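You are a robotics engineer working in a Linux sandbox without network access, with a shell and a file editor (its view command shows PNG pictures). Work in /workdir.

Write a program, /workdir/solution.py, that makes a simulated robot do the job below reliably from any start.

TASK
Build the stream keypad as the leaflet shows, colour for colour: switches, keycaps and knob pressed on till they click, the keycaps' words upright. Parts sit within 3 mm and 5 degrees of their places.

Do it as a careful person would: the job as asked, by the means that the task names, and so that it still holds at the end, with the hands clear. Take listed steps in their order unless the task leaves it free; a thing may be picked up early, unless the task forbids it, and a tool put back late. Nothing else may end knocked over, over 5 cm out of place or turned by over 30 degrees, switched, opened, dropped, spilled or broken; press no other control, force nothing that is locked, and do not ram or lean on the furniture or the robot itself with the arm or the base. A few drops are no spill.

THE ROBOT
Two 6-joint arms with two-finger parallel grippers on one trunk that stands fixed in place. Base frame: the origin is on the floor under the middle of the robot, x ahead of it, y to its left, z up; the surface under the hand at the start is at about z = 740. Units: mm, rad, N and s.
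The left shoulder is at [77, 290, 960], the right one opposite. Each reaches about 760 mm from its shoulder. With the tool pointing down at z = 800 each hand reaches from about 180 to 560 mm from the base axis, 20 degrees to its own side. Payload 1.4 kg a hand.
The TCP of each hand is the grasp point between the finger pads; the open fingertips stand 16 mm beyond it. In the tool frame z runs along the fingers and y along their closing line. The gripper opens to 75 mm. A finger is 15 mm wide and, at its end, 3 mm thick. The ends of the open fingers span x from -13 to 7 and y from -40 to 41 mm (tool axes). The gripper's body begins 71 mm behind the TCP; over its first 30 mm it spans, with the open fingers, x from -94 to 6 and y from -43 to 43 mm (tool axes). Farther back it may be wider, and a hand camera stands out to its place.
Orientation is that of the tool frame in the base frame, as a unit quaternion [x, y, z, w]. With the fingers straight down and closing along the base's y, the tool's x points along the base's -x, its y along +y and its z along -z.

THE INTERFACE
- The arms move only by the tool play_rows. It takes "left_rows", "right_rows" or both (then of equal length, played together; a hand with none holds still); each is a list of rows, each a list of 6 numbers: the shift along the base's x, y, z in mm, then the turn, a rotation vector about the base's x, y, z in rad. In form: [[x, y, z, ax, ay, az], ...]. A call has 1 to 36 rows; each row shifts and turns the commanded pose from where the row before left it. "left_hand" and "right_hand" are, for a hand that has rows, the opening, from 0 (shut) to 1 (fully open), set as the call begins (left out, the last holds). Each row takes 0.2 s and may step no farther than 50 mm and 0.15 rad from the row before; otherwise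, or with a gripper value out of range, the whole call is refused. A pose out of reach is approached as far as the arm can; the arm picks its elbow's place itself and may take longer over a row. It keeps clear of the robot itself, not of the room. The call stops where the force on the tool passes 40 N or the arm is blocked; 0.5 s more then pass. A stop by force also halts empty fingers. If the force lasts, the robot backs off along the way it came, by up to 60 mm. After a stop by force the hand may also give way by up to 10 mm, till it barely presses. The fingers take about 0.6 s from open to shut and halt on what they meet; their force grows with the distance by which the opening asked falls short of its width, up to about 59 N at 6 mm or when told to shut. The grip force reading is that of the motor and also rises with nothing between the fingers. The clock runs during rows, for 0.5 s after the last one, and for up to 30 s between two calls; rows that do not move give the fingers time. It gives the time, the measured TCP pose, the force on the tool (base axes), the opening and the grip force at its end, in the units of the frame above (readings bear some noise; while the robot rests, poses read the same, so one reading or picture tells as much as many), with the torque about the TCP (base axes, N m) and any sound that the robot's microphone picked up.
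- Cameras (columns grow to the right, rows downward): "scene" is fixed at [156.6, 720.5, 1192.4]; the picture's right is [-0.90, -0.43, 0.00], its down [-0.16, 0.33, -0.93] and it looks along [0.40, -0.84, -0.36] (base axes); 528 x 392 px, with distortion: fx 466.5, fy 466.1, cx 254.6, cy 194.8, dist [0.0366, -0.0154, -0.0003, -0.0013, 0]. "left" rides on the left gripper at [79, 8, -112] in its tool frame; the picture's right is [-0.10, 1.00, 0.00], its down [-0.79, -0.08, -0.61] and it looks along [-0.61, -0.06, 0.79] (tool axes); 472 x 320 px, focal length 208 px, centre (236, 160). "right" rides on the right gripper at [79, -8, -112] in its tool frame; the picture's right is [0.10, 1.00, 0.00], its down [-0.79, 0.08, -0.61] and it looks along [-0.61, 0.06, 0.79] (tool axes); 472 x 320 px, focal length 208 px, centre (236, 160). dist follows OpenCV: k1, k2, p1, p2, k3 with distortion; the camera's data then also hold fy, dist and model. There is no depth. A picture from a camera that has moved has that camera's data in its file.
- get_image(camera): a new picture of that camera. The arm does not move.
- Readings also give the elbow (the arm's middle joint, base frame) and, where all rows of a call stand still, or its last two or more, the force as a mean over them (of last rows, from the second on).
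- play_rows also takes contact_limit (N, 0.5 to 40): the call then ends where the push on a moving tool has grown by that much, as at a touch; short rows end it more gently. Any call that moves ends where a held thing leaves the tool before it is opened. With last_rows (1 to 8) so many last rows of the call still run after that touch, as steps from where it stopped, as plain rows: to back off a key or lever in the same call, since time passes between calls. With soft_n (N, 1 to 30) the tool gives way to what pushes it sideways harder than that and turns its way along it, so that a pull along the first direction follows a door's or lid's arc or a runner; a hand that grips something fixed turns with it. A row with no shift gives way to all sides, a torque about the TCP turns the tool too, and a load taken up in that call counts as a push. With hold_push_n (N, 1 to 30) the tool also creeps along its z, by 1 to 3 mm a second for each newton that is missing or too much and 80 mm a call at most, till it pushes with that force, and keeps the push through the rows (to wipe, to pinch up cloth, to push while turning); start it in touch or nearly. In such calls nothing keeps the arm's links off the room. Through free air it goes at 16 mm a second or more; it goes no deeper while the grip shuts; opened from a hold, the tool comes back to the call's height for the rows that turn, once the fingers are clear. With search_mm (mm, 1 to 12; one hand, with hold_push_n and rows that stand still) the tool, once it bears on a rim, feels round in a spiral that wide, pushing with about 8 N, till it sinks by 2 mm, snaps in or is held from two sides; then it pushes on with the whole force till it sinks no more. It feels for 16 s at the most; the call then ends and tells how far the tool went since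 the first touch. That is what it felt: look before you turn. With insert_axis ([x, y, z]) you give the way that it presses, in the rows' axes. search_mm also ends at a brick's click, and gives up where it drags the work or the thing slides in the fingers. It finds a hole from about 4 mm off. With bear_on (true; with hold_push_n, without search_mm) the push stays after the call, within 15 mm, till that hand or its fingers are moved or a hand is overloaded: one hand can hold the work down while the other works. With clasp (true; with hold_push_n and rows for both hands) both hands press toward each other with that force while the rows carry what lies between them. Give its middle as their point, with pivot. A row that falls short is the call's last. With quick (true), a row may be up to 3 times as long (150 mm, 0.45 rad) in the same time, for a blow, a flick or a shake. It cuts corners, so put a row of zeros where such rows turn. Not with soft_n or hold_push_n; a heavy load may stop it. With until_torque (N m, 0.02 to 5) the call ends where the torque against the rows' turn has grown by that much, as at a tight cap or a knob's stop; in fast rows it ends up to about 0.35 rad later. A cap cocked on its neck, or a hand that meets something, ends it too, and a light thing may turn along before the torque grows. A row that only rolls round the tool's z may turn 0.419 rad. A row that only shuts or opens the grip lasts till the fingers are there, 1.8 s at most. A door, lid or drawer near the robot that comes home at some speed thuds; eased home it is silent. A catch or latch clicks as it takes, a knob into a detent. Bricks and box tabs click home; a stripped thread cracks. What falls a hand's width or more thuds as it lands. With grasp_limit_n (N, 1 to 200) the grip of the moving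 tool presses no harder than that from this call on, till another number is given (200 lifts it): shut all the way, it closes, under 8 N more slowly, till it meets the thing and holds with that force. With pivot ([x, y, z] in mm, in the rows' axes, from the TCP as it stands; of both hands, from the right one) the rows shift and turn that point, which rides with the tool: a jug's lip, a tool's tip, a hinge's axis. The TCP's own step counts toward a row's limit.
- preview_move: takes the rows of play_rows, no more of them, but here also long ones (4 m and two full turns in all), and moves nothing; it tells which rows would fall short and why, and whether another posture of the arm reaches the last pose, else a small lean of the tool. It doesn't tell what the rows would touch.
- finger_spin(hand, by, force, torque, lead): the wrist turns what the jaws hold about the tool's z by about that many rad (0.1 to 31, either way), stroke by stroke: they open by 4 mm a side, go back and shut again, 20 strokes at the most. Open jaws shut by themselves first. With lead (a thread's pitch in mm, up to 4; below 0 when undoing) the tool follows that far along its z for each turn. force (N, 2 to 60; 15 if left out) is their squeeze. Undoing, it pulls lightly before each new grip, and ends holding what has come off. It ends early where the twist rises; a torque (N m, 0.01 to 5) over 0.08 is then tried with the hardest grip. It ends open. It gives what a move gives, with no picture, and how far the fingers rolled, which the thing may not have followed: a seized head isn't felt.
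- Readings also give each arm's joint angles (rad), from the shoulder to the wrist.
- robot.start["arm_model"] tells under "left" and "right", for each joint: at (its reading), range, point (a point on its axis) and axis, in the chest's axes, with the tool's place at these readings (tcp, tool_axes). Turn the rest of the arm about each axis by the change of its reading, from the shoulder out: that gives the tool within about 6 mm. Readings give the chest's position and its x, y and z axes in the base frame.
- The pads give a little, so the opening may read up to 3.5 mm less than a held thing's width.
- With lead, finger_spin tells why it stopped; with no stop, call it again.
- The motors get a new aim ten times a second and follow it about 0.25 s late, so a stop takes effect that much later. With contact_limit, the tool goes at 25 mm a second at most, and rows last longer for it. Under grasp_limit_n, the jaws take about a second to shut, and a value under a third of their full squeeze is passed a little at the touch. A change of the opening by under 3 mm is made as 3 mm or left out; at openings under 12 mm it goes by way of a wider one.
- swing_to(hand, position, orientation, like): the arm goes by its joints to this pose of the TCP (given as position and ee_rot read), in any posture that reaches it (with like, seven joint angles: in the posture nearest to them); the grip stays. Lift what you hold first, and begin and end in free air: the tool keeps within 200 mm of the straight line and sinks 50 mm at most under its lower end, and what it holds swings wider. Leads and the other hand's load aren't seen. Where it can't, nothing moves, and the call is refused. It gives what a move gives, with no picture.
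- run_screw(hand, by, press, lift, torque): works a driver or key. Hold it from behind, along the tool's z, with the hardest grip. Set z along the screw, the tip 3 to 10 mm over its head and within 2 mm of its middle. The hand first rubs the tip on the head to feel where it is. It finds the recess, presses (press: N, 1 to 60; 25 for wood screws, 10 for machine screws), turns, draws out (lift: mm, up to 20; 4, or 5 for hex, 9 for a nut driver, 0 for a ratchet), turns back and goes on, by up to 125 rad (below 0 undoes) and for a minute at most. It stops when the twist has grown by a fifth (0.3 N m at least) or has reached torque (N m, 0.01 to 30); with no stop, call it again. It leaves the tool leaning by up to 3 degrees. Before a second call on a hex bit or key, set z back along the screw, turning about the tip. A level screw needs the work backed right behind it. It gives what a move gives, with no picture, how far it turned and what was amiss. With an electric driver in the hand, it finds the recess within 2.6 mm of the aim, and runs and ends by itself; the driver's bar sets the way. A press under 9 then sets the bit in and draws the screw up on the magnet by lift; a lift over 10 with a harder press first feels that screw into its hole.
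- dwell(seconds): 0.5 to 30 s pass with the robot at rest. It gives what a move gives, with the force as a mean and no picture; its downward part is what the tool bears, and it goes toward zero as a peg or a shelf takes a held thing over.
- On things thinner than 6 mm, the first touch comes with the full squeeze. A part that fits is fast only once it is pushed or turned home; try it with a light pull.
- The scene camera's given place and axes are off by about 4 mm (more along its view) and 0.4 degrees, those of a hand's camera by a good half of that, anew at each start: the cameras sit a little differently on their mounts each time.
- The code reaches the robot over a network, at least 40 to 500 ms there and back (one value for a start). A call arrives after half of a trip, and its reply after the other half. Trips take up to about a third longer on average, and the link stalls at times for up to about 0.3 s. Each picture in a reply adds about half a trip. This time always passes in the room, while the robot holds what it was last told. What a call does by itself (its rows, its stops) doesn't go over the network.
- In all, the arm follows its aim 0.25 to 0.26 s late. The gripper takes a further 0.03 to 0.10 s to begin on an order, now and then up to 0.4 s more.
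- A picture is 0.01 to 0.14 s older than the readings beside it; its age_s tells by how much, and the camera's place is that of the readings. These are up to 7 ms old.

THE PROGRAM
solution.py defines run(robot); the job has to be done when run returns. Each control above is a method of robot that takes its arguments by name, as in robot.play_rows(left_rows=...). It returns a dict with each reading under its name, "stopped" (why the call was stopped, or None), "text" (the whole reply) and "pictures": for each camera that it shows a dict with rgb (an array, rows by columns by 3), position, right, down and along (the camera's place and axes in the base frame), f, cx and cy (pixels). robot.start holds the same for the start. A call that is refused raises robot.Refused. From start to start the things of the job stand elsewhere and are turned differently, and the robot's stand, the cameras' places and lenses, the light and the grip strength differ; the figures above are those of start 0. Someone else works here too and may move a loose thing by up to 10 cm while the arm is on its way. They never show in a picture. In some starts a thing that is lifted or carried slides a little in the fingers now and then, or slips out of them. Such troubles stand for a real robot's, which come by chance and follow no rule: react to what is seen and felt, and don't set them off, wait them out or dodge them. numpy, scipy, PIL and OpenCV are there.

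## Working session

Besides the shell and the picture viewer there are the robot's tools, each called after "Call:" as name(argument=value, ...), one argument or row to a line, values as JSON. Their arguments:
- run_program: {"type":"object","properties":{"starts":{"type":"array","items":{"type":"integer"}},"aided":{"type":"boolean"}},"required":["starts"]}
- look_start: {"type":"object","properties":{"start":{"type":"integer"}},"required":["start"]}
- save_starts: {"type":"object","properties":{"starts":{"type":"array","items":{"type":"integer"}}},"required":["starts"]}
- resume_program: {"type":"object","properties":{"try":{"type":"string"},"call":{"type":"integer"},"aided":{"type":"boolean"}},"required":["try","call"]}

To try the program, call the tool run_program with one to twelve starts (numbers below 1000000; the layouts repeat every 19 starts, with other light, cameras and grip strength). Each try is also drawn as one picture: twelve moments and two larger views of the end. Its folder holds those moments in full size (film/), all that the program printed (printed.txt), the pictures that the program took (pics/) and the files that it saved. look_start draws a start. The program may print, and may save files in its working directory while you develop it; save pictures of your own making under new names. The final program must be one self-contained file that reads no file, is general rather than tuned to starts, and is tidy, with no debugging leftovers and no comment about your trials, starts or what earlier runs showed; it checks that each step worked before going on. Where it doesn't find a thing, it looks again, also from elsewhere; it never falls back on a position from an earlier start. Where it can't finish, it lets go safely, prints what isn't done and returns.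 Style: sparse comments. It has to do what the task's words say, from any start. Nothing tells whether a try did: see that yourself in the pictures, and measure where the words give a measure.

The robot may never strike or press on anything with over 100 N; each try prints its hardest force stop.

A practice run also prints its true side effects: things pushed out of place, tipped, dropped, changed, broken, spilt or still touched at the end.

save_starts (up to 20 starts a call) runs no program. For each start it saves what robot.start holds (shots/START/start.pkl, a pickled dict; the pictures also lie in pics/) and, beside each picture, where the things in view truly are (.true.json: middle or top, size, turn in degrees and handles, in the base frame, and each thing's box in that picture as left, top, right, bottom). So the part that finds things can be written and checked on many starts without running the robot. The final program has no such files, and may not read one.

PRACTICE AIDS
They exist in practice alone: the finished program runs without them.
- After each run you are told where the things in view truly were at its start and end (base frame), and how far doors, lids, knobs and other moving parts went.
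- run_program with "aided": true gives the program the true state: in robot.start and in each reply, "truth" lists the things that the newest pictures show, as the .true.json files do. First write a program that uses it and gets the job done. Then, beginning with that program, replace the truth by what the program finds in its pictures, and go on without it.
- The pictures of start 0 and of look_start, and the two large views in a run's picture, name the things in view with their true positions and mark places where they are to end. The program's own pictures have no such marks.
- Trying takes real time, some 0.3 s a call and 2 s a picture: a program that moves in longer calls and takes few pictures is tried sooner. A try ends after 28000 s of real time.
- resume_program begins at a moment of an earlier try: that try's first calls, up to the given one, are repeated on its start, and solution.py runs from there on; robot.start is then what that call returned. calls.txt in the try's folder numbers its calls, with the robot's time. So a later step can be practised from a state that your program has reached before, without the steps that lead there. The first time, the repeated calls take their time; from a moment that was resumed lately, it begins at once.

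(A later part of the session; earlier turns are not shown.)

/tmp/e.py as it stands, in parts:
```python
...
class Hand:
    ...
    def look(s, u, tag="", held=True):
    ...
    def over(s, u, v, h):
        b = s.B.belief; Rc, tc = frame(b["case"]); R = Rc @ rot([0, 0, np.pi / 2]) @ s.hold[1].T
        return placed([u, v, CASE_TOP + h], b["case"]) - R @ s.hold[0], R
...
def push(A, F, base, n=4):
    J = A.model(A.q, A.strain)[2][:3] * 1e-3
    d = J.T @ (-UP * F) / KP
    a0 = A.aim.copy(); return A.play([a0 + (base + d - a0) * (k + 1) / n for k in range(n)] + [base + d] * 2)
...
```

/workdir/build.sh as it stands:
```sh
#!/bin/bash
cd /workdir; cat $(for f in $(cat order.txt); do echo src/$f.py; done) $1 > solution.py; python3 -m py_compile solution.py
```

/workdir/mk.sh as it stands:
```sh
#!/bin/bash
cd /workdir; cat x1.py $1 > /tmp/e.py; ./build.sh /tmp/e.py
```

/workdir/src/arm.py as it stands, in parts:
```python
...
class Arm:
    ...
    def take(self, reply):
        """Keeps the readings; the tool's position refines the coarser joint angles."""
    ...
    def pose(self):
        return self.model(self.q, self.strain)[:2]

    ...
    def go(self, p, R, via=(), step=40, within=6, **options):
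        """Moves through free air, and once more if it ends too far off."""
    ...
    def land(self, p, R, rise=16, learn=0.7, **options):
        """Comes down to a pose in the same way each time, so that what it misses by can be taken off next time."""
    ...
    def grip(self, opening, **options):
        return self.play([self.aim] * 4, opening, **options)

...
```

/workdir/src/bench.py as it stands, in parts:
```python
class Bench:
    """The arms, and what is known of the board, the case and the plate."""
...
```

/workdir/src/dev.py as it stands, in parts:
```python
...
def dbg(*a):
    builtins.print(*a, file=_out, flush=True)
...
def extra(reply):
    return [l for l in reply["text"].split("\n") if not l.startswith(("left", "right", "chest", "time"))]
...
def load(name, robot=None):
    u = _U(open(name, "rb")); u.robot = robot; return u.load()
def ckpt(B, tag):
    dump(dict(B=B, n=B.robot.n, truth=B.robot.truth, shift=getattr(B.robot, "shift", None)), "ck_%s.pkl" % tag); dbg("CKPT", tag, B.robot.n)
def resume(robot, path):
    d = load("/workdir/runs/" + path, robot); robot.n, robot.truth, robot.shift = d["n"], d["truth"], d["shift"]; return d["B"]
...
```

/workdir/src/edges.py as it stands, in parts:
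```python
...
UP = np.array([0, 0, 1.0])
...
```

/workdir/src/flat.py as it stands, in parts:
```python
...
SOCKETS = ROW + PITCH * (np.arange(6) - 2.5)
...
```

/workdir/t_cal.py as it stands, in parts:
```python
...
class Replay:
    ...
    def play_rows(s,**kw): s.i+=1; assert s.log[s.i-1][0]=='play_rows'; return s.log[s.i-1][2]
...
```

```bash
cd /workdir && cat src/arm.py
```

```text
class Belief:
    """One Gaussian over the arms' errors and the places of the flat things."""

    def __init__(self):
        self.slot, self.mean, self.cov = {}, np.zeros(0), np.zeros((0, 0))

    def reset(self, name, mean, sigma):
        if name not in self.slot:
            n, k = len(self.mean), len(sigma)
            self.slot[name] = slice(n, n + k)
            self.mean, self.cov = np.pad(self.mean, (0, k)), np.pad(self.cov, (0, k))
        self.fade(name, 0, sigma)
        self.mean[self.slot[name]] = mean

    def fade(self, name, keep, sigma):
        s, scale = self.slot[name], np.ones(len(self.mean))
        scale[s] = keep
        self.mean *= scale
        self.cov *= np.outer(scale, scale)
        self.cov[s, s] += np.diag(np.square(sigma))

    def __getitem__(self, name):
        return self.mean[self.slot[name]]


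class Unreachable(Exception):
    pass


class Arm:
    """One arm. Its errors are six joint offsets, a tool shift, the sag of four joints and the slack of three."""
    ERRORS = np.r_[0.02, 0.02, 0.03, 0.04, 0.04, 0.07, [1.5] * 3, 0.01, 0.02, 0.01, 0.02, [0.001] * 3]
    SLACK, LOOSE = np.array([0.003, 0.0015, 0.0012]), [0, 4, 5]
    PLAY = np.array([0.002, 0.003, 0.004, 0.004, 0.004, 0.005])
    FRICTION, LOADED = np.array([7, 1, 0, 6.4, 9, 12]) / 1e3, np.array([0, 57, 45, 200, 0, 0]) / 1e6

    def __init__(self, name, robot, belief):
        self.name, self.robot, self.belief = name, robot, belief
        self.side = 1 if name == "left" else -1
        start = robot.start
        self.kin = Kinematics(start["arm_model"][name], np.array(start["chest position"]))
        belief.reset(name, np.r_[np.zeros(13), self.SLACK], self.ERRORS)
        belief.reset(name + " play", 0, self.PLAY)
        self.q = self.kin.at.copy()
        self.take(start)
        self.aim, self.lead, self.bias, self.strain = self.q.copy(), np.zeros(6), np.zeros(6), np.zeros(3)
        view = View(start["pictures"][name])
        p, R, _ = self.kin.forward(self.q)
        self.mount_at, self.mount_axes = R.T @ (view.at - p), R.T @ view.axes

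    def take(self, reply):
        """Keeps the readings; the tool's position refines the coarser joint angles."""
        q = np.array(reply[self.name + "_joint angles"])[self.kin.use]
        p, _, J = self.kin.forward(q)
        J = J[:3]
        miss = np.array(reply[self.name + "_position"]) - p
        q = q + J.T @ np.linalg.solve(J @ J.T + np.eye(3) * (0.06 / 0.0004) ** 2, miss)
        keep = np.exp(-np.abs(q - self.q).sum() / 0.6)
        self.belief.fade(self.name + " play", keep, self.PLAY * np.sqrt(1 - keep ** 2))
        self.q, self.reply = q, reply
        self.width = reply[self.name + "_gripper_width"]
        self.force = np.array(reply.get(self.name + "_mean force", reply[self.name + "_force"]))

    def levers(self, q):
        """The arm of the gripper's weight about each joint."""
        _, R, J = self.kin.forward(q)
        return -(J[:3].T + np.cross(J[3:].T, R @ [-44, 0, -130]))[:, 2]

    def model(self, q, strain):
        """The true pose at these readings, its Jacobian, and its rate with the arm's errors."""
        e, slack = self.belief[self.name], -np.tanh(strain / 0.004)
        lever = self.levers(q)[1:5] / 300
        q = q + e[:6] + np.r_[0, e[9:13] * lever, 0] + self.belief[self.name + " play"]
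        q[self.LOOSE] += e[13:] * slack
        p, R, J = self.kin.forward(q)
        rate = np.c_[J, np.r_[R, np.zeros((3, 3))], J[:, 1:5] * lever, J[:, self.LOOSE] * slack]
        return p + R @ e[6:9], R, J, rate

    def pose(self):
        return self.model(self.q, self.strain)[:2]

    def joints(self, p, R, near=None, strain=np.zeros(3)):
        """The readings at which the tool truly has this pose."""
        q = self.q if near is None else near
        for _ in range(3):
            p1, R1, _ = self.kin.forward(q)
            p2, R2 = self.model(q, strain)[:2]
            q, miss = self.kin.inverse(p + p1 - p2, R1 @ R2.T @ R, q)
        if miss > 0.5:
            raise Unreachable("the %s arm does not reach %s" % (self.name, np.round(p)))
        return q

    def play(self, aims, opening=None, **options):
        """Sends joint aims as rows of the tool."""
        rows, band = [], self.FRICTION[self.LOOSE] + self.SLACK
        p0, R0, _ = self.kin.forward(self.aim)
        for q in aims:
            p, R, _ = self.kin.forward(q)
            row = np.r_[p - p0, rotvec(R @ R0.T)]
            n = int(max(np.linalg.norm(row[:3]) / 49, np.linalg.norm(row[3:]) / 0.145)) + 1
            rows += [(row / n).tolist()] * n
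            self.strain = np.clip(self.strain + (q - self.aim)[self.LOOSE], -band, band)
            p0, R0, self.aim = p, R, q
        if opening is not None:
            options[self.name + "_hand"] = float(np.clip(opening / 75, 0, 1))
        for i in range(0, len(rows), 36):
            self.take(self.robot.play_rows(**{self.name + "_rows": rows[i:i + 36]}, **options))
            if self.reply["stopped"]:
                self.aim, self.lead = self.q.copy(), np.zeros(6)
                return False
        return True

    def line(self, *poses, step=40):
        """Joint readings along straight lines through these poses."""
        (p0, R0), path = self.pose(), [self.q]
        for p, R in poses:
            w = rotvec(R @ R0.T)
            n = int(max(np.linalg.norm(p - p0) / step, np.linalg.norm(w) / (step * 0.0033))) + 1
            for t in np.arange(1, n + 1) / n:
                path.append(self.joints(p0 + t * (p - p0), rot(t * w) @ R0, path[-1]))
            p0, R0 = np.array(p, float), R
        return path

    def follow(self, path, **options):
        """Each joint's aim leads by its friction; the last step is eased."""
        path = list(path)
        path[-1:] = [path[-1] + (path[-2] - path[-1]) * k for k in (0.3, 0.08, 0)]
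        aims = []
        for a, b in zip(path, path[1:]):
            self.lead = np.clip(self.lead + (b - a) / 0.001, -1, 1)
            aims.append(b + self.lead * (self.FRICTION + self.LOADED * np.abs(self.levers(b))) + self.bias)
        return self.play(aims, **options)

    def go(self, p, R, via=(), step=40, within=6, **options):
        """Moves through free air, and once more if it ends too far off."""
        for _ in range(4):
            path = self.line(*via, (p, R), step=step)
            if not self.follow(path, **options):
                return False
            if np.linalg.norm(self.pose()[0] - p) < within:
                return True
            via, self.bias = (), np.clip(self.bias + 0.6 * (path[-1] - self.q), -0.03, 0.03)
        return False

    def slide(self, p, R, step=4, **options):
        """Moves slowly where the tool may touch something."""
        return self.follow(self.line((p, R), step=step), **options)

    def land(self, p, R, rise=16, learn=0.7, **options):
        """Comes down to a pose in the same way each time, so that what it misses by can be taken off next time."""
        strain = -np.ones(3) * 0.008
        q = self.joints(p, R, strain=strain)
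        top = self.joints(p + rise * UP, R, q, strain)
        side = np.array([0.01, 0, 0, 0, 0.012, 0.02])
        down = [q + (top - q) * k for k in (1, 0.7, 0.45, 0.22, 0)]
        done = self.follow([self.q, top, top + side, top + side, top + side / 3] + down, **options)
        if done:
            self.bias = np.clip(self.bias + learn * (q - self.q), -0.03, 0.03)
        return done

    def grip(self, opening, **options):
        return self.play([self.aim] * 4, opening, **options)

    def look(self):
        view = View(self.robot.get_image(camera=self.name)["pictures"][self.name])
        self.belief.fade(self.name + " play", 1, self.PLAY / 2)
        view.arm, view.q, view.strain, view.width = self, self.q, self.strain, self.width
        self.place_camera(view)
        view.gripper = cover(view, [h @ view.R.T + view.p for h in finger_hulls(self.width)], 4)
        view.gripper[218:] = 255
        return view

    def fit_mount(self, views):
        """Finds where the camera sits from the outline of the open fingers."""
        given, blank = self.mount_at.copy(), np.zeros_like(views[0].gripper)
        for reach in (7, 5, 3, 2):
            found = []
            for view in views:
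                view.at, view.axes = self.mount_at, self.mount_axes
                edges = finger_edges(view.width)
                found.append((view, edges[:, :3], *find_edges(view, edges, reach, blank)[:3]))

            def misses(at):
                out = [(at - given) / 2.5]
                for view, points, pixels, normal, weight in found:
                    view.at = at
                    out.append(((view.pixel(points) - pixels) * normal).sum(1) * np.sqrt(weight))
                return np.concatenate(out)

            self.mount_at = least_squares(misses, self.mount_at, loss="cauchy", f_scale=reach / 2).x

    def place_camera(self, view):
        view.p, view.R, J, rate = self.model(view.q, view.strain)
        view.at, view.axes = view.p + view.R @ self.mount_at, view.R @ self.mount_axes
        return np.c_[rate, J]
```

```bash
cd /workdir && cat src/flat.py src/solid.py
```

```text
TABLE, MAT, CASE_TOP = 740.0, 749.0, 769.1
ROW, PITCH, SHAFT = -17.5, 24.0, 88.0
PLATE, HOLE, RAILS = (86.0, 14.0, 5.0), 7.1, 757.0
SOCKETS = ROW + PITCH * (np.arange(6) - 2.5)

BOARD_EDGES = np.vstack(
    [flipped(outline(0, -0.5, 268.2, 153, MAT, LIGHT, 10, trim=5, sigma=0.6))]
    + [edge((u, -148, MAT), (u, 148, MAT), LIGHT, 12, line=True) for u in range(-250, 251, 50)]
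    + [edge((-262, v, MAT), (262, v, MAT), LIGHT, 12, line=True) for v in range(-100, 101, 50)])
CASE_EDGES = np.vstack(
    [outline(0, 0, 108.9, 38.9, CASE_TOP, LIGHT, 6, trim=5, sigma=0.8),
     outline(ROW, 0, 86.55, 16.4, CASE_TOP, GREEN, 4)]
    + [outline(u, 0, 6.75, 6.75, CASE_TOP, LIGHT, 4, line=True) for u in SOCKETS])


def frame(place):
    return rot([0, 0, place[2]]), np.array([place[0], place[1], 0.0])


def placed(points, place):
    R, t = frame(place)
    return np.asarray(points, float) @ R.T + t


def plate_edges(eye, low, holes):
    """The plate's outline, which is vague where a side shows, and the rims that hide a hole's wall from eye."""
    (a, b, thick), out = PLATE, []
    corners = [(-a, -b), (a, -b), (a, b), (-a, b)]
    for i, near in enumerate((eye[1] < -b, eye[0] > a, eye[1] > b, eye[0] < -a)):
        z = low + thick * (0.5 if near else 1)
        out.append(edge((*corners[i], z), (*corners[i - 3], z), BRASS, 4, sigma=1.5 if near else 0.35)[1:-1])
    for u in SOCKETS[holes] - ROW:
        rim = flipped(outline(u, 0, HOLE, HOLE, low + thick, BRASS, 3, trim=2.5))
        near = [eye[1] < -HOLE, eye[0] > u + HOLE, eye[1] > HOLE, eye[0] < u - HOLE]
        out.append(rim[np.repeat(near, len(rim) // 4)])
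    return np.vstack(out)


def usable(edges, reach):
    """Thin lines are sought only from close by, vague edges only from afar."""
    return edges[((edges[:, 7] == 0) | (reach < 4.5)) & ((edges[:, 8] < 1.2) | (reach > 2.5))]


def seek_rectangle(view, score, z, a, b, band, turns):
    """The best place for a level rectangle of half sides a and b that scores higher than its surround."""
    cell = 4.0 if a > 150 else 2.0
    x, y = np.meshgrid(np.arange(150, 900, cell), np.arange(-500, 600, cell))
    points = np.stack([x, y, np.full_like(x, z)], -1)
    pixels = view.pixel(points)
    known = (sample(view.gripper, pixels) == 0) & (pixels > 1).all(-1) & (pixels < view.size - 2).all(-1)
    level = sample(score.astype(np.float32), pixels) * known
    n = int((np.hypot(a, b) + band) / cell)
    dx, dy = np.meshgrid(*[np.arange(-n, n + 1) * cell] * 2)
    best = (-np.inf, None)
    for turn in turns:
        c, s = np.cos(turn), np.sin(turn)
        out = np.maximum(np.abs(c * dx + s * dy) - a, np.abs(c * dy - s * dx) - b)
        kernel = np.where(np.abs(out) < band, -np.sign(out), 0).astype(np.float32)
        reply = cv2.filter2D(level, -1, kernel / np.abs(kernel).sum(), borderType=cv2.BORDER_CONSTANT)
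        k = np.unravel_index(reply.argmax(), reply.shape)
        if reply[k] > best[0]:
            best = (float(reply[k]), np.array([x[k], y[k], turn]))
    return best


def register(belief, view, things, reaches):
    """Corrects the belief by the edges in one picture. things(view) lists name, edges and mask for each thing.
    Gives, for each, how many samples were in view and how many of them fit."""
    arm, prior, info = view.arm, belief.mean.copy(), np.linalg.inv(belief.cov)
    own = slice(belief.slot[arm.name].start, belief.slot[arm.name + " play"].stop)
    for reach in reaches:
        arm.place_camera(view)
        found = []
        for name, edges, hidden in things(view):
            edges = usable(edges, reach)
            found.append((name, edges, *find_edges(view, moved(edges, *frame(belief[name])), reach, hidden)))
        loose = max(1.0, reach / 2.5)
        for _ in range(4):
            rate = arm.place_camera(view)
            A, b, tally = info.copy(), info @ (belief.mean - prior), {}
            for name, edges, pixels, normal, weight, seen in found:
                points = placed(edges[:, :3], belief[name])
                miss = ((view.pixel(points) - pixels) * normal).sum(1)
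                g = pixel_rate(view, points, normal)
                J = np.zeros((len(g), len(prior)))
                J[:, own] = -np.c_[g, np.cross(points - view.p, g)] @ rate
                J[:, belief.slot[name]] = np.c_[g[:, :2], np.cross(points - frame(belief[name])[1], g)[:, 2]]
                w = 0.25 * weight / loose ** 2 / (1 + (miss / (0.7 * loose)) ** 2) ** 2
                A += J.T @ (J * w[:, None])
                b += J.T @ (w * miss)
                tally[name] = (int(seen.sum()), int(((np.abs(miss) < 0.8) & (weight > 0)).sum()))
            belief.mean = belief.mean - np.linalg.solve(A, b)
    arm.place_camera(view)
    view.found = found
    return tally, np.linalg.inv(A)


def fit_plate(view, p, R, sigma, hidden, reaches=(6, 4, 3, 2)):
    """The plate's pose in all six ways from one picture, and the share of its edges that fit."""
    x, sigma = np.zeros(6), np.array(sigma, float)
    for reach in reaches:
        S = rot(x[3:]) @ R
        edges = usable(plate_edges((view.at - p - x[:3]) @ S, 0, np.arange(6)), reach)
        pixels, normal, weight, seen = find_edges(view, moved(edges, S, p + x[:3]), reach, hidden)
        loose = max(1.0, reach / 2.5)
        for _ in range(4):
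            arms = edges[:, :3] @ (rot(x[3:]) @ R).T
            miss = ((view.pixel(arms + p + x[:3]) - pixels) * normal).sum(1)
            g = pixel_rate(view, arms + p + x[:3], normal)
            J = np.c_[g, np.cross(arms, g)]
            w = 0.25 * weight / loose ** 2 / (1 + (miss / (0.7 * loose)) ** 2) ** 2
            x -= np.linalg.solve(J.T @ (J * w[:, None]) + np.diag(sigma ** -2), J.T @ (w * miss) + x / sigma ** 2)
    return p + x[:3], rot(x[3:]) @ R, ((np.abs(miss) < 0.8) & (weight > 0)).sum() / max(seen.sum(), 40)


class Solid:
    """A stack of convex pieces about z, each given as rings of half width and height."""

    def __init__(self, sides, *pieces):
        turns = (np.arange(sides) + 0.5) * 2 * np.pi / sides
        corner = np.c_[np.cos(turns), np.sin(turns)] / (np.cos(np.pi / 4) if sides == 4 else 1)
        points, self.faces, self.span, i = [], [], [], np.arange(sides)
        for rings in pieces:
            first, n = len(points), len(self.faces)
            points += [(*(c * half), z) for half, z in rings for c in corner]
            self.faces += [first + i[::-1], first + sides * (len(rings) - 1) + i]
            for ring in range(first, first + sides * (len(rings) - 1), sides):
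                self.faces += [ring + np.array([k, (k + 1) % sides, (k + 1) % sides + sides, k + sides]) for k in i]
            self.span += [(rings[0][1] + rings[-1][1]) / 2] * (len(self.faces) - n)
        self.points, self.span = np.array(points), np.array(self.span)
        a, b, c = (self.points[[f[k] for f in self.faces]] for k in range(3))
        self.normals = np.cross(b - a, c - b)
        self.normals /= np.linalg.norm(self.normals, axis=1, keepdims=True) + 1e-9
        self.levels = (self.normals * a).sum(1)
        self.half, self.height = max(half for rings in pieces for half, _ in rings), self.points[:, 2].max()
        self.middle = UP * self.height / 2

    def showing(self, eye):
        """The faces that look toward eye, from the back to the front."""
        order = np.argsort(-np.abs(self.span - eye[2]), kind="stable")
        return order[(self.normals @ eye > self.levels)[order]]


SWITCH = Solid(4, [(7, 0), (7, 4.8)], [(7.65, 4.8), (7.65, 5.6)], [(7.27, 5.6), (7.05, 11.6), (6.1, 12.3)],
               [(3.4, 12.3), (3.4, 12.5)], [(1.3, 12.5), (1.3, 16.7)])
KEYCAP = Solid(4, [(8.75, 0), (7.45, 11)])
KNOB = Solid(16, [(11.3, 0), (11.3, 15.6), (10.4, 16.7)])


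class Patch:
    """The piece of a picture round a part, to which a drawing of its solid is fitted."""
    FINE = 4

    def __init__(self, view, solid, p, R, hidden, margin=7):
        pixels = view.pixel(solid.points @ R.T + p)
        self.low = np.floor(pixels.min(0) - margin).astype(int).clip(0, view.size - 8)
        high = np.ceil(pixels.max(0) + margin).astype(int).clip(self.low + 8, view.size)
        window = np.s_[self.low[1]:high[1], self.low[0]:high[0]]
        self.view, self.solid = view, solid
        self.image, self.free = view.image[window], (hidden[window] == 0).astype(np.float32)

    def draw(self, p, R, colours):
        h, w = self.free.shape
        canvas = np.zeros((h * self.FINE, w * self.FINE, 4), np.uint8)
        pixels = self.view.pixel(self.solid.points @ R.T + p) - self.low
        pixels = np.round(((pixels + 0.5) * self.FINE - 0.5).clip(-2000, 2000) * 16).astype(np.int32)
        for k in self.solid.showing((self.view.at - p) @ R):
            cv2.fillConvexPoly(canvas, pixels[self.solid.faces[k]], colours[k].tolist(), shift=4)
        canvas = cv2.resize(canvas.astype(np.float32), (w, h), interpolation=cv2.INTER_AREA)
        return cv2.GaussianBlur(canvas, (5, 5), 0.7)

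    def paint(self, p, R, weight, spread):
        """The colours of the faces and of the ground that best explain the picture."""
        faces = self.solid.showing((self.view.at - p) @ R)
        shares = []
        for k in range(0, len(faces), 4):
            colours = np.zeros((len(self.solid.faces), 4))
            colours[faces[k:k + 4], np.arange(len(faces[k:k + 4]))] = 255
            shares.append(self.draw(p, R, colours) / 255)
        shares = np.concatenate(shares, 2)[..., :len(faces)]
        self.filled = shares.sum(2)
        outside = self.free * (1 - self.filled).clip(0, 1) ** 12
        stack = np.dstack([self.image * outside[..., None], outside])
        stack = cv2.GaussianBlur(stack, (0, 0), spread) + 0.01 * cv2.GaussianBlur(stack, (0, 0), 3 * spread)
        self.ground = stack[..., :3] / (stack[..., 3:] + 1e-9)
        A, w = shares.reshape(-1, len(faces)), weight.reshape(-1, 1)
        rest = (self.image - (1 - self.filled[..., None]) * self.ground).reshape(-1, 3)
        mean = (w * self.filled.reshape(-1, 1) * rest).sum(0) / ((w.ravel() * self.filled.ravel() ** 2).sum() + 1e-6)
        self.colours = np.tile(np.r_[mean, 255], (len(self.solid.faces), 1))
        self.colours[faces, :3] = np.linalg.solve(A.T @ (A * w) + 0.3 * np.eye(len(faces)), A.T @ (rest * w) + 0.3 * mean)
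        self.area = np.zeros(len(self.solid.faces))
        self.area[faces] = A.T @ self.free.ravel()

    def miss(self, p, R):
        drawn = self.draw(p, R, self.colours)
        return self.image - drawn[..., :3] - (1 - drawn[..., 3:] / 255) * self.ground

    def fit(self, p, R, ways, rounds=6):
        """Moves the solid from its pose along these ways, each a shift and a turn of one standard deviation."""
        ways, x, weight = np.array(ways, float), np.zeros(len(ways)), self.free
        middle = p + R @ self.solid.middle
        steps = 0.3 / np.linalg.norm(ways * [1, 1, 1, 8, 8, 8], axis=1)

        def pose(x):
            d = x @ ways
            S = rot(d[3:]) @ R
            return middle + d[:3] - S @ self.solid.middle, S

        for k in range(rounds + 1):
            self.paint(*pose(x), weight, 4.0 if k < rounds / 2 else 2.5)
            miss = self.miss(*pose(x))
            size = (miss ** 2).sum(2)
            weight = self.free / (1 + size / 45 ** 2)
            if k < rounds:
                J = np.array([(self.miss(*pose(x + d)) - self.miss(*pose(x - d))).ravel() / (2 * d.sum())
                              for d in np.diag(steps)])
                Jw = J * np.repeat(weight.ravel(), 3) / 25 ** 2
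                self.info = Jw @ J.T + np.eye(len(x))
                x = x - 1.4 * np.linalg.solve(self.info, Jw @ miss.ravel() + x).clip(-3 * steps, 3 * steps)
        self.cost = float((self.free * np.log1p(size / 25 ** 2)).sum())
        self.x, (self.p, self.R) = x, pose(x)
        return self
```

```bash
cd /workdir && cat src/bench.py src/dev.py x1.py e11.py
```

```text
class Bench:
    """The arms, and what is known of the board, the case and the plate."""

    def __init__(self, robot):
        self.robot, self.belief = robot, Belief()
        self.arms = [Arm(name, robot, self.belief) for name in ("left", "right")]
        self.plate_low, self.plate_on, self.plate_held = RAILS, False, False

    def things(self, view):
        b, out = self.belief, []
        hulls = {}
        if "case" in b.slot:
            hulls["case"] = placed(box(0, 0, 110, 40, MAT, CASE_TOP), b["case"])
        if self.plate_held:
            view.gripper = view.gripper | view.load
        elif "plate" in b.slot:
            hulls["plate"] = placed(box(0, 0, *PLATE[:2], self.plate_low, self.plate_low + 5), b["plate"])
        out.append(("board", BOARD_EDGES, view.gripper | cover(view, hulls.values(), 2)))
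        if "case" in b.slot:
            out.append(("case", CASE_EDGES, view.gripper))
        if "plate" in b.slot and not self.plate_held:
            R, t = frame(b["plate"])
            hidden = view.gripper | cover(view, [hulls["case"]], 0)
            out.append(("plate", plate_edges((view.at - t) @ R, self.plate_low, np.arange(6)), hidden))
        return out

    def fit(self, view, reaches=(5, 3, 2)):
        view.tally, self.belief.cov = register(self.belief, view, self.things, reaches)
        return view

    def best_fit(self, view, name, guesses, reaches):
        """Fits from each guess for one slot and keeps the one that explains most."""
        b, tried = self.belief, []
        start = b.mean.copy()
        for guess in guesses:
            b.mean = start.copy()
            b.mean[b.slot[name]] = guess
            tally, cov = register(b, view, self.things, reaches)
            tried.append((sum(2 * good - seen for seen, good in tally.values()), b.mean, cov, tally))
        _, b.mean, b.cov, view.tally = max(tried, key=lambda t: t[0])
        view.arm.place_camera(view)
        return view.tally

    def look(self, arm, reaches=(5, 3, 2)):
        return self.fit(arm.look(), reaches)

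    def home(self, arm):
        arm.go([250, arm.side * 380, 940], tool_axes(0))

    def calibrate(self):
        b, views = self.belief, []
        for arm in self.arms:
            self.home(arm)
        for arm in self.arms:
            s, own = arm.side, []
            for x, y, z, yaw, lean in ((330, 230, 900, 0, -5), (440, 130, 940, -10, 22), (400, 60, 880, -25, 5),
                                       (470, 230, 870, -40, 15)):
                arm.go([x, s * y, z], tool_axes(np.radians(s * yaw), np.radians(lean)), opening=75)
                own.append(arm.look())
            self.home(arm)
            arm.fit_mount(own)
            views += [own[1], own[0], own[2], own[3]]
        for i, view in enumerate(views):
            arm = view.arm
            arm.place_camera(view)
            b.reset(arm.name + " play", 0, arm.PLAY)
            if i == 0:
                light = view.image.mean(2)
                table = np.percentile(light[:130], 80)
                dark = np.clip((0.75 * table - light) / (0.15 * table), -1, 1)
                _, place = seek_rectangle(view, dark, MAT, 268, 153, 30, np.radians(np.arange(-110, -69, 2)))
                b.reset("board", place, [30, 30, 0.1])
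            if i % 4 == 0:
                rolls = [b[arm.name] + np.eye(16)[5] * r for r in (0, -0.04, 0.04, -0.08, 0.08, -0.12, 0.12)]
                self.best_fit(view, arm.name, rolls, (14, 10, 7, 5, 3, 2))
            else:
                self.fit(view, (12, 8, 5, 3, 2))
        self.find_case(views[0 if b["board"][1] > 0 else 4])
        self.find_plate(views[0 if b["board"][1] > 0 else 4])
        for view in views:
            b.reset(view.arm.name + " play", 0, view.arm.PLAY)
            self.fit(view, (6, 4, 3, 2))
        for arm in self.arms:
            b.reset(arm.name + " play", 0, arm.PLAY)
        return views

    def on_board(self, view):
        return cover(view, [placed(box(0, 0, 262, 150, MAT, CASE_TOP), self.belief["board"])]) > 0

    def find_case(self, view):
        self.fit(view)
        inside, light = self.on_board(view), view.image.mean(2)
        mat = np.median(light[inside & (view.gripper == 0)])
        pale = np.clip((view.image[..., 1] - 1.3 * mat) / (0.2 * mat), -1, 1) * inside
        _, (x, y, turn) = seek_rectangle(view, pale, CASE_TOP, 109, 39, 10, np.radians(np.arange(0, 180, 2)))
        guesses = [(x + u * np.cos(t), y + u * np.sin(t), t) for t in (turn, turn - np.pi) for u in (-7, 0, 7)]
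        self.belief.reset("case", guesses[0], [8, 8, 0.06])
        self.best_fit(view, "case", guesses, (6, 4, 3, 2))

    def find_plate(self, view):
        brass = np.clip((view.image @ MIXES[BRASS] - 45) / 15, -1, 1) * self.on_board(view)
        brass = cv2.morphologyEx(brass.astype(np.float32), cv2.MORPH_CLOSE, np.ones((9, 9)))
        _, (x, y, turn) = seek_rectangle(view, brass, self.plate_low + 4, *PLATE[:2], 12, np.radians(np.arange(-180, 0, 3)))
        guesses = [(x + u * np.cos(turn), y + u * np.sin(turn), turn) for u in range(-32, 33, 8)]
        self.belief.reset("plate", guesses[0], [8, 8, 0.06])
        self.best_fit(view, "plate", guesses, (6, 4, 3, 2))

import pickle, time, builtins, copy, traceback
np.set_printoptions(precision=2, suppress=True, linewidth=170)
_out = open("out.txt", "w")
def dbg(*a):
    builtins.print(*a, file=_out, flush=True)
class Spy:
    def __init__(s, robot):
        s.r, s.start, s.Refused, s.log, s.truth, s.n = robot, robot.start, robot.Refused, [], None, 0
    def __getattr__(s, name):
        def call(**kw):
            res = getattr(s.r, name)(**kw); s.n += 1
            if res.get("truth"): s.truth = res["truth"]
            s.log.append((name, kw, {k: v for k, v in res.items() if k != "truth"}))
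            return res
        return call
def truth(tr, name):
    t = tr["things"] if isinstance(tr, dict) else tr
    return [x for x in t if x["name"] == name]
def extra(reply):
    return [l for l in reply["text"].split("\n") if not l.startswith(("left", "right", "chest", "time"))]
import io
class _P(pickle.Pickler):
    def persistent_id(s, o):
        if isinstance(o, Spy): return ("robot",)
        if isinstance(o, type) and globals().get(o.__name__) is o and o.__module__ == Spy.__module__: return ("cls", o.__name__)
class _U(pickle.Unpickler):
    def persistent_load(s, k): return s.robot if k[0] == "robot" else globals()[k[1]]
def dump(o, name): _P(open(name, "wb")).dump(o)
def load(name, robot=None):
    u = _U(open(name, "rb")); u.robot = robot; return u.load()
def ckpt(B, tag):
    dump(dict(B=B, n=B.robot.n, truth=B.robot.truth, shift=getattr(B.robot, "shift", None)), "ck_%s.pkl" % tag); dbg("CKPT", tag, B.robot.n)
def resume(robot, path):
    d = load("/workdir/runs/" + path, robot); robot.n, robot.truth, robot.shift = d["n"], d["truth"], d["shift"]; return d["B"]
def all_truth(robot):
    t = robot.start["truth"]; return t["things"] if isinstance(t, dict) else t
def to_mine(B, t):
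    """truth -> my frame through the board"""
    c, yaw = B.robot.shift; p = B.belief["board"]; d = p[2] - yaw
    return rot([0, 0, d]) @ (np.array(t["centre"]) - [c[0], c[1], 0]) + [p[0], p[1], 0], np.radians(t["yaw"]) + d
def anchor(B):
    t = (truth(B.robot.start["truth"], "keypad work board") or truth(B.robot.truth, "keypad work board"))[0]; B.robot.shift = (t["centre"], np.radians(t["yaw"]))
def run(robot):
    spy = Spy(robot)
    try:
        main(spy)
    finally:
        pickle.dump(dict(start=robot.start, log=spy.log), open("log.pkl", "wb"))
rad = np.radians
def tr(robot, name):
    return [(t["centre"], t["yaw"], t["tilt"], t["foot_top_z"]) for t in truth(robot.truth, name)]
def err(A, p, R):
    p1, R1 = A.pose(); return np.r_[p1 - p, np.degrees(rotvec(R1 @ R.T))]
PCB_EDGES = np.vstack([outline(0, 0, 108.9, 38.9, CASE_TOP, LIGHT, 6, trim=5, sigma=0.8), edge((ROW - 84, -16.4, CASE_TOP), (ROW + 84, -16.4, CASE_TOP), GREEN, 4)])
def things(self, view):
    b = self.belief; hull = placed(box(0, 0, 110, 40, MAT, CASE_TOP), b["case"]); hid = view.gripper | getattr(view, "load", 0)
    R, t = frame(b["case"]); eye = (view.at - t) @ R - [ROW, 0, 0]
    pe = moved(plate_edges(eye, CASE_TOP, np.arange(6)), np.eye(3), [ROW, 0, 0])
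    parts = cover(view, [placed(box(SOCKETS[k], 0, 9, 9, CASE_TOP + 5, CASE_TOP + 24), b["case"]) for k in getattr(self, "filled", [])], 1)
    return [("board", BOARD_EDGES, hid | cover(view, [hull], 2)), ("case", np.vstack([PCB_EDGES, pe]), hid | parts)]
def fingers(v, grow=1):
    m = cover(v, [h @ v.R.T + v.p for h in finger_hulls(v.width)], grow); m[218:] = 255; return m
def near_truth(robot, name, c):
    T = truth(robot.truth, name)
    if T:
        t = min(T, key=lambda t: np.linalg.norm(np.array(t["centre"][:2]) - c[:2])); return (t["centre"], t["yaw"], t["tilt"], t["foot_top_z"])
class Hand:
    def __init__(s, B, A, solid, name): s.B, s.A, s.solid, s.name = B, A, solid, name
    def pick(s, t, lean, low, opening=30, turn=None):
        B, A, S = s.B, s.A, s.solid
        c, yaw = to_mine(B, t); p = np.r_[c[:2], t["foot_top_z"][0]]; Rp = rot([0, 0, yaw])
        az = np.arctan2(c[1] - A.side * 290, c[0] - 77)
        k = np.round((az - yaw) / (np.pi / 2)) * np.pi / 2 if turn is None else turn
        Rp = rot([0, 0, yaw + k])
        def target():
            R = Rp @ tool_axes(0, lean); return p + UP * (low + 5.9 * np.sin(lean)) - R[:, 2] * TIP, R
        q, R = target(); here = A.pose()
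        A.go(q + 50 * UP, R, via=[(here[0] + 30 * UP, here[1])], opening=opening)
        for i in range(2):
            A.land(q + 18 * UP, R); v = B.look(A)
            P = Patch(v, S, p, Rp, fingers(v)).fit(p, Rp, np.diag([3, 3, .2, 0, 0, .1])[[0, 1, 2, 5]], 8); p, Rp = P.p, P.R; q, R = target()
        A.land(q, R); dbg("at part", err(A, q, R)); A.grip(0); v = B.look(A)
        P = Patch(v, S, p, Rp, fingers(v)).fit(p, Rp, np.diag([2, 2, .2, 0, 0, .05])[[0, 1, 2, 5]], 8)
        s.hold = [v.R.T @ (P.p - v.p), v.R.T @ P.R]; dbg("gripped", A.width, s.hold[0], np.degrees(rotvec(s.hold[1] @ tool_axes(0, lean))), A.force)
        A.go(q + 50 * UP, R)
    def look(s, u, tag="", held=True):
        B, A, S = s.B, s.A, s.solid; v = A.look(); p, R = v.p + v.R @ s.hold[0], v.R @ s.hold[1]
        v.load = cover(v, [S.points @ R.T + p], 3) if held else 0
        B.fit(v); Rc, tc = frame(B.belief["case"])
        if held:
            p, R = v.p + v.R @ s.hold[0], v.R @ s.hold[1]; o = np.zeros(3)
            ways = [np.r_[1.5 * R[:, 0], o], np.r_[.3 * R[:, 1], o], np.r_[.4 * R[:, 2], o], np.r_[o, .03 * R[:, 1]], np.r_[o, .01 * R[:, 2]]]
        else:
            p, R = s.world; ways = np.diag([1, 1, 1, .03, .03, .03])
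        P = Patch(v, S, p, R, fingers(v)).fit(p, R, ways, 6); s.world = P.p, P.R
        if held: P.p, P.R = s.world = p, R
        dbg("%-8s" % tag, "off", (P.p - tc) @ Rc - [u, 0, CASE_TOP], np.degrees(rotvec(Rc.T @ P.R @ rot([0, 0, -np.pi / 2]))).round(1), v.tally["case"], "F", A.force.round(1), "w", A.width, near_truth(B.robot, s.name, P.p), extra(A.reply), A.reply["stopped"] or "")
    def over(s, u, v, h):
        b = s.B.belief; Rc, tc = frame(b["case"]); R = Rc @ rot([0, 0, np.pi / 2]) @ s.hold[1].T
        return placed([u, v, CASE_TOP + h], b["case"]) - R @ s.hold[0], R
KP = np.array([80, 80, 80, 10, 10, 10.])
def push(A, F, base, n=4):
    J = A.model(A.q, A.strain)[2][:3] * 1e-3
    d = J.T @ (-UP * F) / KP
    a0 = A.aim.copy(); return A.play([a0 + (base + d - a0) * (k + 1) / n for k in range(n)] + [base + d] * 2)
def main(robot):
    Bench.things = things
    B = resume(robot, "015_start4/ck_plate.pkl"); b = B.belief; L, Rt = B.arms; A = L; B.plate_held = False; B.filled = []
    T = all_truth(robot); dbg(B.look(A).tally)
    H = Hand(B, A, SWITCH, "keypad switch"); u = SOCKETS[0]
    H.pick(dict(centre=[484, 234, 757], yaw=-130, foot_top_z=[749]), rad(17), 6.0)
    assert A.width > 10
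    A.go(*H.over(u, 0, 30)); H.look(u, "above")
    for i in range(3): A.land(*H.over(u, 0, 9)); H.look(u, "hover")
    B.H = H; ckpt(B, "sw")
    for du, dv in ((0, 3), (0, 2), (0, 1), (0, 0), (0, -1), (0, -2), (0, -3), (2, 0), (1, 0), (0, 0), (-1, 0), (-2, 0)):
        A.land(*H.over(u + du, dv, 0), learn=0, rise=20); H.look(u, "%d,%d" % (du, dv))
```

```bash
cd /workdir && cat > e12.py <<'EOF'
def main(robot):
    Bench.things = things
    B = resume(robot, "018_start4/ck_sw.pkl"); H = B.H; A = H.A; u = SOCKETS[0]
    A.land(*H.over(u + 1.8, -1.0, 3), learn=0, rise=20); H.look(u, "rim")
    t0 = A.reply["time"]
    r = robot.play_rows(left_rows=[[0] * 6] * 4, hold_push_n=15, search_mm=4, insert_axis=[0, 0, -1]); A.take(r); A.aim = A.q.copy()
    dbg(r["text"]); dbg(r["time"] - t0)
    H.look(u, "search")
    r = robot.play_rows(left_rows=[[0] * 6] * 10, hold_push_n=25, insert_axis=[0, 0, -1]); A.take(r); A.aim = A.q.copy()
    dbg(r["text"])
    H.look(u, "push")
    A.grip(30); H.look(u, "open", held=False)
EOF
./mk.sh e12.py
```

```text
(no output)
```

Call:
resume_program(
  try="018_start4",
  call=71,
  aided=true,
)

```text
start 4: the program ran to its end; ended at 122 s after 8 calls; force stops 1, the hardest at 48 N; side effects: keypad plate is still touched; picture: runs/019_start4/film.png
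truly, at the start (base frame, mm): keypad case middle [527.0, 30.0, 766.0], turned -90.0 degrees; switch plate middle [617.0, 30.0, 759.0], turned -90.0 degrees; keypad switch middle [439.0, -204.0, 757.0], turned -138.0 degrees; stream keycap middle [267.0, 13.0, 745.0], turned -77.0 degrees; keypad switch middle [349.0, 193.0, 748.0], turned 176.0 degrees; stream keycap middle [367.0, -178.0, 754.0], turned -142.0 degrees; keypad switch middle [292.0, 58.0, 748.0], turned 21.0 degrees; stream keycap middle [383.0, 257.0, 754.0], turned 34.0 degrees; keypad switch middle [271.0, -122.0, 748.0], turned -12.0 degrees; stream keycap middle [377.0, -222.0, 754.0], turned -45.0 degrees; keypad switch middle [484.0, 234.0, 757.0], turned -130.0 degrees; stream keycap middle [306.0, 131.0, 745.0], turned 69.0 degrees; keypad switch middle [309.0, -56.0, 748.0], turned -164.0 degrees; stream keycap middle [262.0, 151.0, 745.0], turned 0.0 degrees; volume knob middle [482.0, -189.0, 757.0], turned -52.0 degrees; keypad work board middle [522.0, 30.0, 748.0], turned -90.0 degrees
truly, at the end (base frame, mm): keypad case middle [527.0, 30.0, 766.0], turned -90.0 degrees; switch plate middle [527.0, 47.0, 771.0], turned -90.0 degrees; keypad switch middle [439.0, -204.0, 757.0], turned -139.0 degrees; stream keycap middle [267.0, 13.0, 745.0], turned -77.0 degrees; keypad switch middle [349.0, 193.0, 748.0], turned 176.0 degrees; stream keycap middle [367.0, -178.0, 754.0], turned -142.0 degrees; keypad switch middle [292.0, 58.0, 748.0], turned 21.0 degrees; stream keycap middle [383.0, 257.0, 754.0], turned 34.0 degrees; keypad switch middle [271.0, -122.0, 748.0], turned -12.0 degrees; stream keycap middle [377.0, -222.0, 754.0], turned -45.0 degrees; keypad switch middle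 [529.0, 104.0, 782.0], turned -90.0 degrees; stream keycap middle [306.0, 131.0, 745.0], turned 69.0 degrees; keypad switch middle [309.0, -56.0, 748.0], turned -164.0 degrees; stream keycap middle [262.0, 151.0, 745.0], turned 0.0 degrees; volume knob middle [482.0, -189.0, 757.0], turned -52.0 degrees; keypad work board middle [522.0, 30.0, 748.0], turned -90.0 degrees
```

```bash
cd /workdir && cat runs/019_start4/out.txt; cat runs/019_start4/printed.txt | tail -20
```

```text
rim      off [ 1.29 -2.05  5.46] [-0.7  0.1 -0.1] (181, 168) F [0.1 0.1 4.8] w 14.2 ([526.0, 105.0, 782.0], -90.0, 0, [774.0, 791.0]) [] 
time: 117.9
left_position: [520.5, 106.8, 791.8]
left_ee_rot: [-0.005, 0.988, -0.026, 0.15]
left_force: [2.0, 0.3, 8.4]
left_mean force: [-0.83, 0.45, 9.22]
left_ft_torque: [-0.02, 0.01, 0.08]
left_gripper_width: 14.2
left_gripper_force: 57.2
left_joint angles: [0.386, 0.92, 0.0, 1.239, 0.684, 1.635, 0.387]
left_elbow: [273.0, 213.9, 1119.9]
right_position: [247.6, -380.6, 939.2]
right_ee_rot: [0.001, 1.0, -0.001, -0.003]
right_force: [1.2, 0.2, 0.3]
right_mean force: [1.02, -0.2, -0.08]
right_ft_torque: [0.01, -0.04, 0.01]
right_gripper_width: 75.0
right_gripper_force: 0.0
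right_joint angles: [-0.333, -0.084, 0.0, 2.07, 1.159, 1.574, -0.332]
right_elbow: [57.9, -299.1, 1223.0]
left joints allow a turn about the tool's z of: [2.443, -1.571]
the left tool went since the first touch: [0.4, -0.3, -0.3]
chest position: [-0.2, 0.1, 960.1]
chest axes: [[1.0, 0.0, 0.0002], [0.0, 1.0, 0.0], [-0.0002, 0.0, 1.0]]
17.400000000000006
search   off [ 2.13 -0.23  5.37] [ 3.4 -1.4  0.4] (181, 169) F [-0.8  0.4  9.2] w 14.2 ([528.0, 105.0, 782.0], -90.0, 4, [773.0, 792.0]) ['the left tool went since the first touch: [0.4, -0.3, -0.3]'] 
time: 120.6
left_position: [520.7, 106.5, 790.1]
left_ee_rot: [-0.005, 0.988, -0.026, 0.151]
left_force: [-4.3, 2.9, 21.9]
left_mean force: [-1.01, 1.79, 17.15]
left_ft_torque: [0.0, 0.04, 0.01]
left_gripper_width: 14.2
left_gripper_force: 56.9
left_joint angles: [0.386, 0.923, 0.0, 1.241, 0.677, 1.637, 0.387]
left_elbow: [273.0, 213.1, 1118.8]
right_position: [247.6, -380.6, 939.2]
right_ee_rot: [0.001, 1.0, -0.001, -0.003]
right_force: [1.1, -0.5, -0.4]
right_mean force: [0.95, -0.09, -0.1]
right_ft_torque: [0.02, -0.03, -0.01]
right_gripper_width: 75.0
right_gripper_force: 0.0
right_joint angles: [-0.333, -0.084, 0.0, 2.07, 1.159, 1.574, -0.332]
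right_elbow: [57.9, -299.1, 1223.0]
left joints allow a turn about the tool's z of: [2.443, -1.571]
chest position: [-0.5, 0.1, 960.1]
chest axes: [[1.0, 0.0, 0.0005], [0.0, 1.0, 0.0], [-0.0005, 0.0, 1.0]]
push     off [2.44 0.25 5.31] [ 3.6 -1.5  0.3] (181, 167) F [-1.   1.8 17.2] w 14.2 ([528.0, 104.0, 782.0], -90.0, 5, [773.0, 792.0]) [] 
open     off [2.36 0.66 4.78] [-0.6  0.6 -1.1] (184, 166) F [-4.5  2.1 21.6] w 24.5 ([529.0, 104.0, 782.0], -90.0, 0, [774.0, 791.0]) ['stops so far: 1, the hardest at 48 N', 'stopped in row 1 (left hand): the force on the tool passed its limit at 48 N (the readings are from after the stop); the commanded pose is now the measured one'] stopped in row 1 (left hand): the force on the tool passed its limit at 48 N (the readings are from after the stop); the commanded pose is now the measured one
```

```bash
cd /workdir && cat runs/018_start4/out.txt | cut -c1-200 | tail -18; python3 - <<'EOF'
import json,glob
t=json.load(open(glob.glob('/workdir/shots/4/pics/*scene.true.json')[0]))
print(json.dumps(t)[:1500])
EOF
```

```text
gripped 14.2 [ 2.55  0.09 20.2 ] [-0.11  0.    0.16] [ 0.33 -0.61  3.19]
above    off [-1.62 -1.42 28.35] [-0.2 -0.4  0.3] (200, 171) F [-6.3  3.2  1.2] w 14.2 ([527.0, 109.0, 805.0], -90.0, 0, [797.0, 814.0]) [] 
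hover    off [1.57 0.16 8.7 ] [ 0.2 -0.4 -0.1] (183, 169) F [ 0.5 -1.2  1.3] w 14.2 ([529.0, 105.0, 786.0], -91.0, 1, [777.0, 794.0]) [] 
hover    off [0.31 0.02 9.27] [-0.2  0.1 -0. ] (184, 167) F [-0.8 -0.7  1.9] w 14.2 ([529.0, 106.0, 786.0], -90.0, 0, [778.0, 794.0]) [] 
hover    off [0.71 0.04 9.33] [ 0.6 -0.3 -0. ] (184, 169) F [-0.1 -0.1  1.1] w 14.2 ([528.0, 106.0, 786.0], -90.0, 1, [778.0, 795.0]) [] 
CKPT sw 71
0,3      off [-0.43  2.2   5.35] [-0.4  0.4 -0.2] (184, 158) F [ 1.2 -0.6  8.3] w 14.2 ([531.0, 107.0, 782.0], -91.0, 0, [774.0, 791.0]) [] 
0,2      off [0.07 1.09 5.23] [-0.7  0.1  0.1] (182, 166) F [ 0.1 -0.8  7. ] w 14.2 ([530.0, 107.0, 782.0], -90.0, 1, [774.0, 791.0]) [] 
0,1      off [-0.09 -1.03  1.21] [-0.8  0.3 -0.1] (178, 155) F [ 0.1 -0.9  5. ] w 14.2 ([527.0, 107.0, 778.0], -90.0, 1, [770.0, 787.0]) [] 
0,0      off [ 0.06 -1.03  1.2 ] [-0.7  0.2 -0.1] (178, 166) F [ 0.6 -0.6  4.7] w 14.2 ([527.0, 107.0, 778.0], -90.0, 1, [770.0, 787.0]) [] 
0,-1     off [ 0.14 -1.26  3.9 ] [-0.6  0.2  0.1] (179, 166) F [-0.4 -1.   5.8] w 14.2 ([527.0, 106.0, 781.0], -90.0, 1, [773.0, 789.0]) [] 
0,-2     off [ 0.08 -1.43  1.27] [-0.3  0.2 -0. ] (178, 164) F [-0.5  0.4  3.3] w 14.2 ([527.0, 106.0, 778.0], -90.0, 1, [770.0, 787.0]) [] 
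0,-3     off [ 1.07 -3.88  5.11] [-0.8  0.2 -0.1] (180, 167) F [-0.3  0.7  6. ] w 14.2 ([525.0, 105.0, 782.0], -90.0, 1, [774.0, 791.0]) [] 
2,0      off [ 3.56 -0.68  5.02] [-0.9 -0.1 -0.3] (182, 160) F [ 0.5 -0.7  7.6] w 14.5 ([528.0, 103.0, 782.0], -91.0, 1, [774.0, 791.0]) [] 
1,0      off [2.16 0.54 5.02] [-0.3  0.2 -0.1] (181, 161) F [-0.3 -0.9  5.9] w 14.5 ([529.0, 104.0, 782.0], -90.0, 1, [774.0, 791.0]) [] 
0,0      off [ 1.42 -0.08  4.88] [-0.5  0.1 -0.2] (181, 164) F [-3.3  0.9  4.6] w 14.5 ([528.0, 105.0, 782.0], -90.0, 1, [774.0, 791.0]) [] 
-1,0     off [1.52 1.45 4.87] [-0.3  0.1 -0.2] (181, 160) F [-3.1  1.1  6. ] w 14.5 ([530.0, 105.0, 782.0], -90.0, 2, [774.0, 791.0]) [] 
-2,0     off [-2.57 -2.92  4.85] [-1.5  0.6 -0.1] (182, 167) F [-4.1  0.   6.7] w 14.5 ([526.0, 109.0, 782.0], -90.0, 0, [774.0, 791.0]) [] 
{"time_s": 0.0, "things": [{"name": "keypad case", "centre": [527.0, 30.0, 766.0], "size": [220.0, 80.0, 34.0], "yaw": -90.0, "tilt": 0, "foot_top_z": [749.0, 783.0], "box": [151, 219, 241, 291]}, {"name": "switch plate", "centre": [617.0, 30.0, 759.0], "size": [172.0, 28.0, 5.0], "yaw": -90.0, "tilt": 0, "foot_top_z": [757.0, 762.0], "box": [123, 223, 181, 271]}, {"name": "keypad switch", "centre": [439.0, -204.0, 757.0], "size": [16.0, 16.0, 17.0], "yaw": -138.0, "tilt": 0, "foot_top_z": [749.0, 766.0], "box": [277, 203, 287, 212]}, {"name": "stream keycap", "centre": [267.0, 13.0, 745.0], "size": [18.0, 18.0, 11.0], "yaw": -77.0, "tilt": 0, "foot_top_z": [740.0, 751.0], "box": [344, 271, 356, 282]}, {"name": "keypad switch", "centre": [349.0, 193.0, 748.0], "size": [16.0, 16.0, 17.0], "yaw": 176.0, "tilt": 0, "foot_top_z": [740.0, 757.0], "box": [267, 324, 281, 338]}, {"name": "stream keycap", "centre": [367.0, -178.0, 754.0], "size": [18.0, 18.0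, 11.0], "yaw": -142.0, "tilt": 0, "foot_top_z": [749.0, 760.0], "box": [308, 213, 319, 222]}, {"name": "keypad switch", "centre": [292.0, 58.0, 748.0], "size": [16.0, 16.0, 17.0], "yaw": 21.0, "tilt": 0, "foot_top_z": [740.0, 757.0], "box": [324, 281, 336, 293]}, {"name": "stream keycap", "centre": [383.0, 257.0, 754.0], "size": [18.0, 18.0, 11.0], "yaw": 34.0, "tilt": 0, "foot_top_z": [749.0, 760.0], "box": [229, 343, 245, 359]}, {"name": "keypad switch", "centre": [271.0, -122.0, 748.0], "size": [16.0, 16.0, 17.0], "yaw": -12.0,
```

```bash
cd /workdir && cat > e12.py <<'EOF'
def main(robot):
    Bench.things = things
    B = resume(robot, "018_start4/ck_sw.pkl"); H = B.H; A = H.A; u = SOCKETS[0]
    A.land(*H.over(u, -0.6, 0), learn=0, rise=20); H.look(u, "in?")
    base = A.aim.copy()
    for F in (3, 6, 9, 12, 16, 20, 25, 30):
        push(A, F, base); H.look(u, "F%d" % F)
        if any("lick" in l for l in extra(A.reply)): dbg(A.reply["text"]); dbg([k for k in A.reply]); break
    push(A, 0, base); H.look(u, "F0")
    A.grip(22); H.look(u, "open", held=False)
    p, R = A.pose(); A.go(p + 40 * UP, R); B.filled = [0]; H.look(u, "up", held=False)
    ckpt(B, "s1")
EOF
./mk.sh e12.py
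```

```text
(no output)
```

Call:
resume_program(
  try="018_start4",
  call=71,
  aided=true,
)

```text
start 4: the program ran to its end; ended at 122 s after 25 calls; force stops 0; side effects: none; picture: runs/020_start4/film.png
truly, at the start (base frame, mm): keypad case middle [527.0, 30.0, 766.0], turned -90.0 degrees; switch plate middle [617.0, 30.0, 759.0], turned -90.0 degrees; keypad switch middle [439.0, -204.0, 757.0], turned -138.0 degrees; stream keycap middle [267.0, 13.0, 745.0], turned -77.0 degrees; keypad switch middle [349.0, 193.0, 748.0], turned 176.0 degrees; stream keycap middle [367.0, -178.0, 754.0], turned -142.0 degrees; keypad switch middle [292.0, 58.0, 748.0], turned 21.0 degrees; stream keycap middle [383.0, 257.0, 754.0], turned 34.0 degrees; keypad switch middle [271.0, -122.0, 748.0], turned -12.0 degrees; stream keycap middle [377.0, -222.0, 754.0], turned -45.0 degrees; keypad switch middle [484.0, 234.0, 757.0], turned -130.0 degrees; stream keycap middle [306.0, 131.0, 745.0], turned 69.0 degrees; keypad switch middle [309.0, -56.0, 748.0], turned -164.0 degrees; stream keycap middle [262.0, 151.0, 745.0], turned 0.0 degrees; volume knob middle [482.0, -189.0, 757.0], turned -52.0 degrees; keypad work board middle [522.0, 30.0, 748.0], turned -90.0 degrees
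truly, at the end (base frame, mm): keypad case middle [527.0, 30.0, 766.0], turned -90.0 degrees; switch plate middle [527.0, 47.0, 771.0], turned -90.0 degrees; keypad switch middle [439.0, -204.0, 757.0], turned -139.0 degrees; stream keycap middle [267.0, 13.0, 745.0], turned -77.0 degrees; keypad switch middle [349.0, 193.0, 748.0], turned 176.0 degrees; stream keycap middle [367.0, -178.0, 754.0], turned -142.0 degrees; keypad switch middle [292.0, 58.0, 748.0], turned 21.0 degrees; stream keycap middle [383.0, 257.0, 754.0], turned 34.0 degrees; keypad switch middle [271.0, -122.0, 748.0], turned -12.0 degrees; stream keycap middle [377.0, -222.0, 754.0], turned -45.0 degrees; keypad switch middle [527.0, 107.0, 777.0], turned -90.0 degrees; stream keycap middle [306.0, 131.0, 745.0], turned 69.0 degrees; keypad switch middle [309.0, -56.0, 748.0], turned -164.0 degrees; stream keycap middle [262.0, 151.0, 745.0], turned 0.0 degrees; volume knob middle [482.0, -189.0, 757.0], turned -52.0 degrees; keypad work board middle [522.0, 30.0, 748.0], turned -90.0 degrees
```

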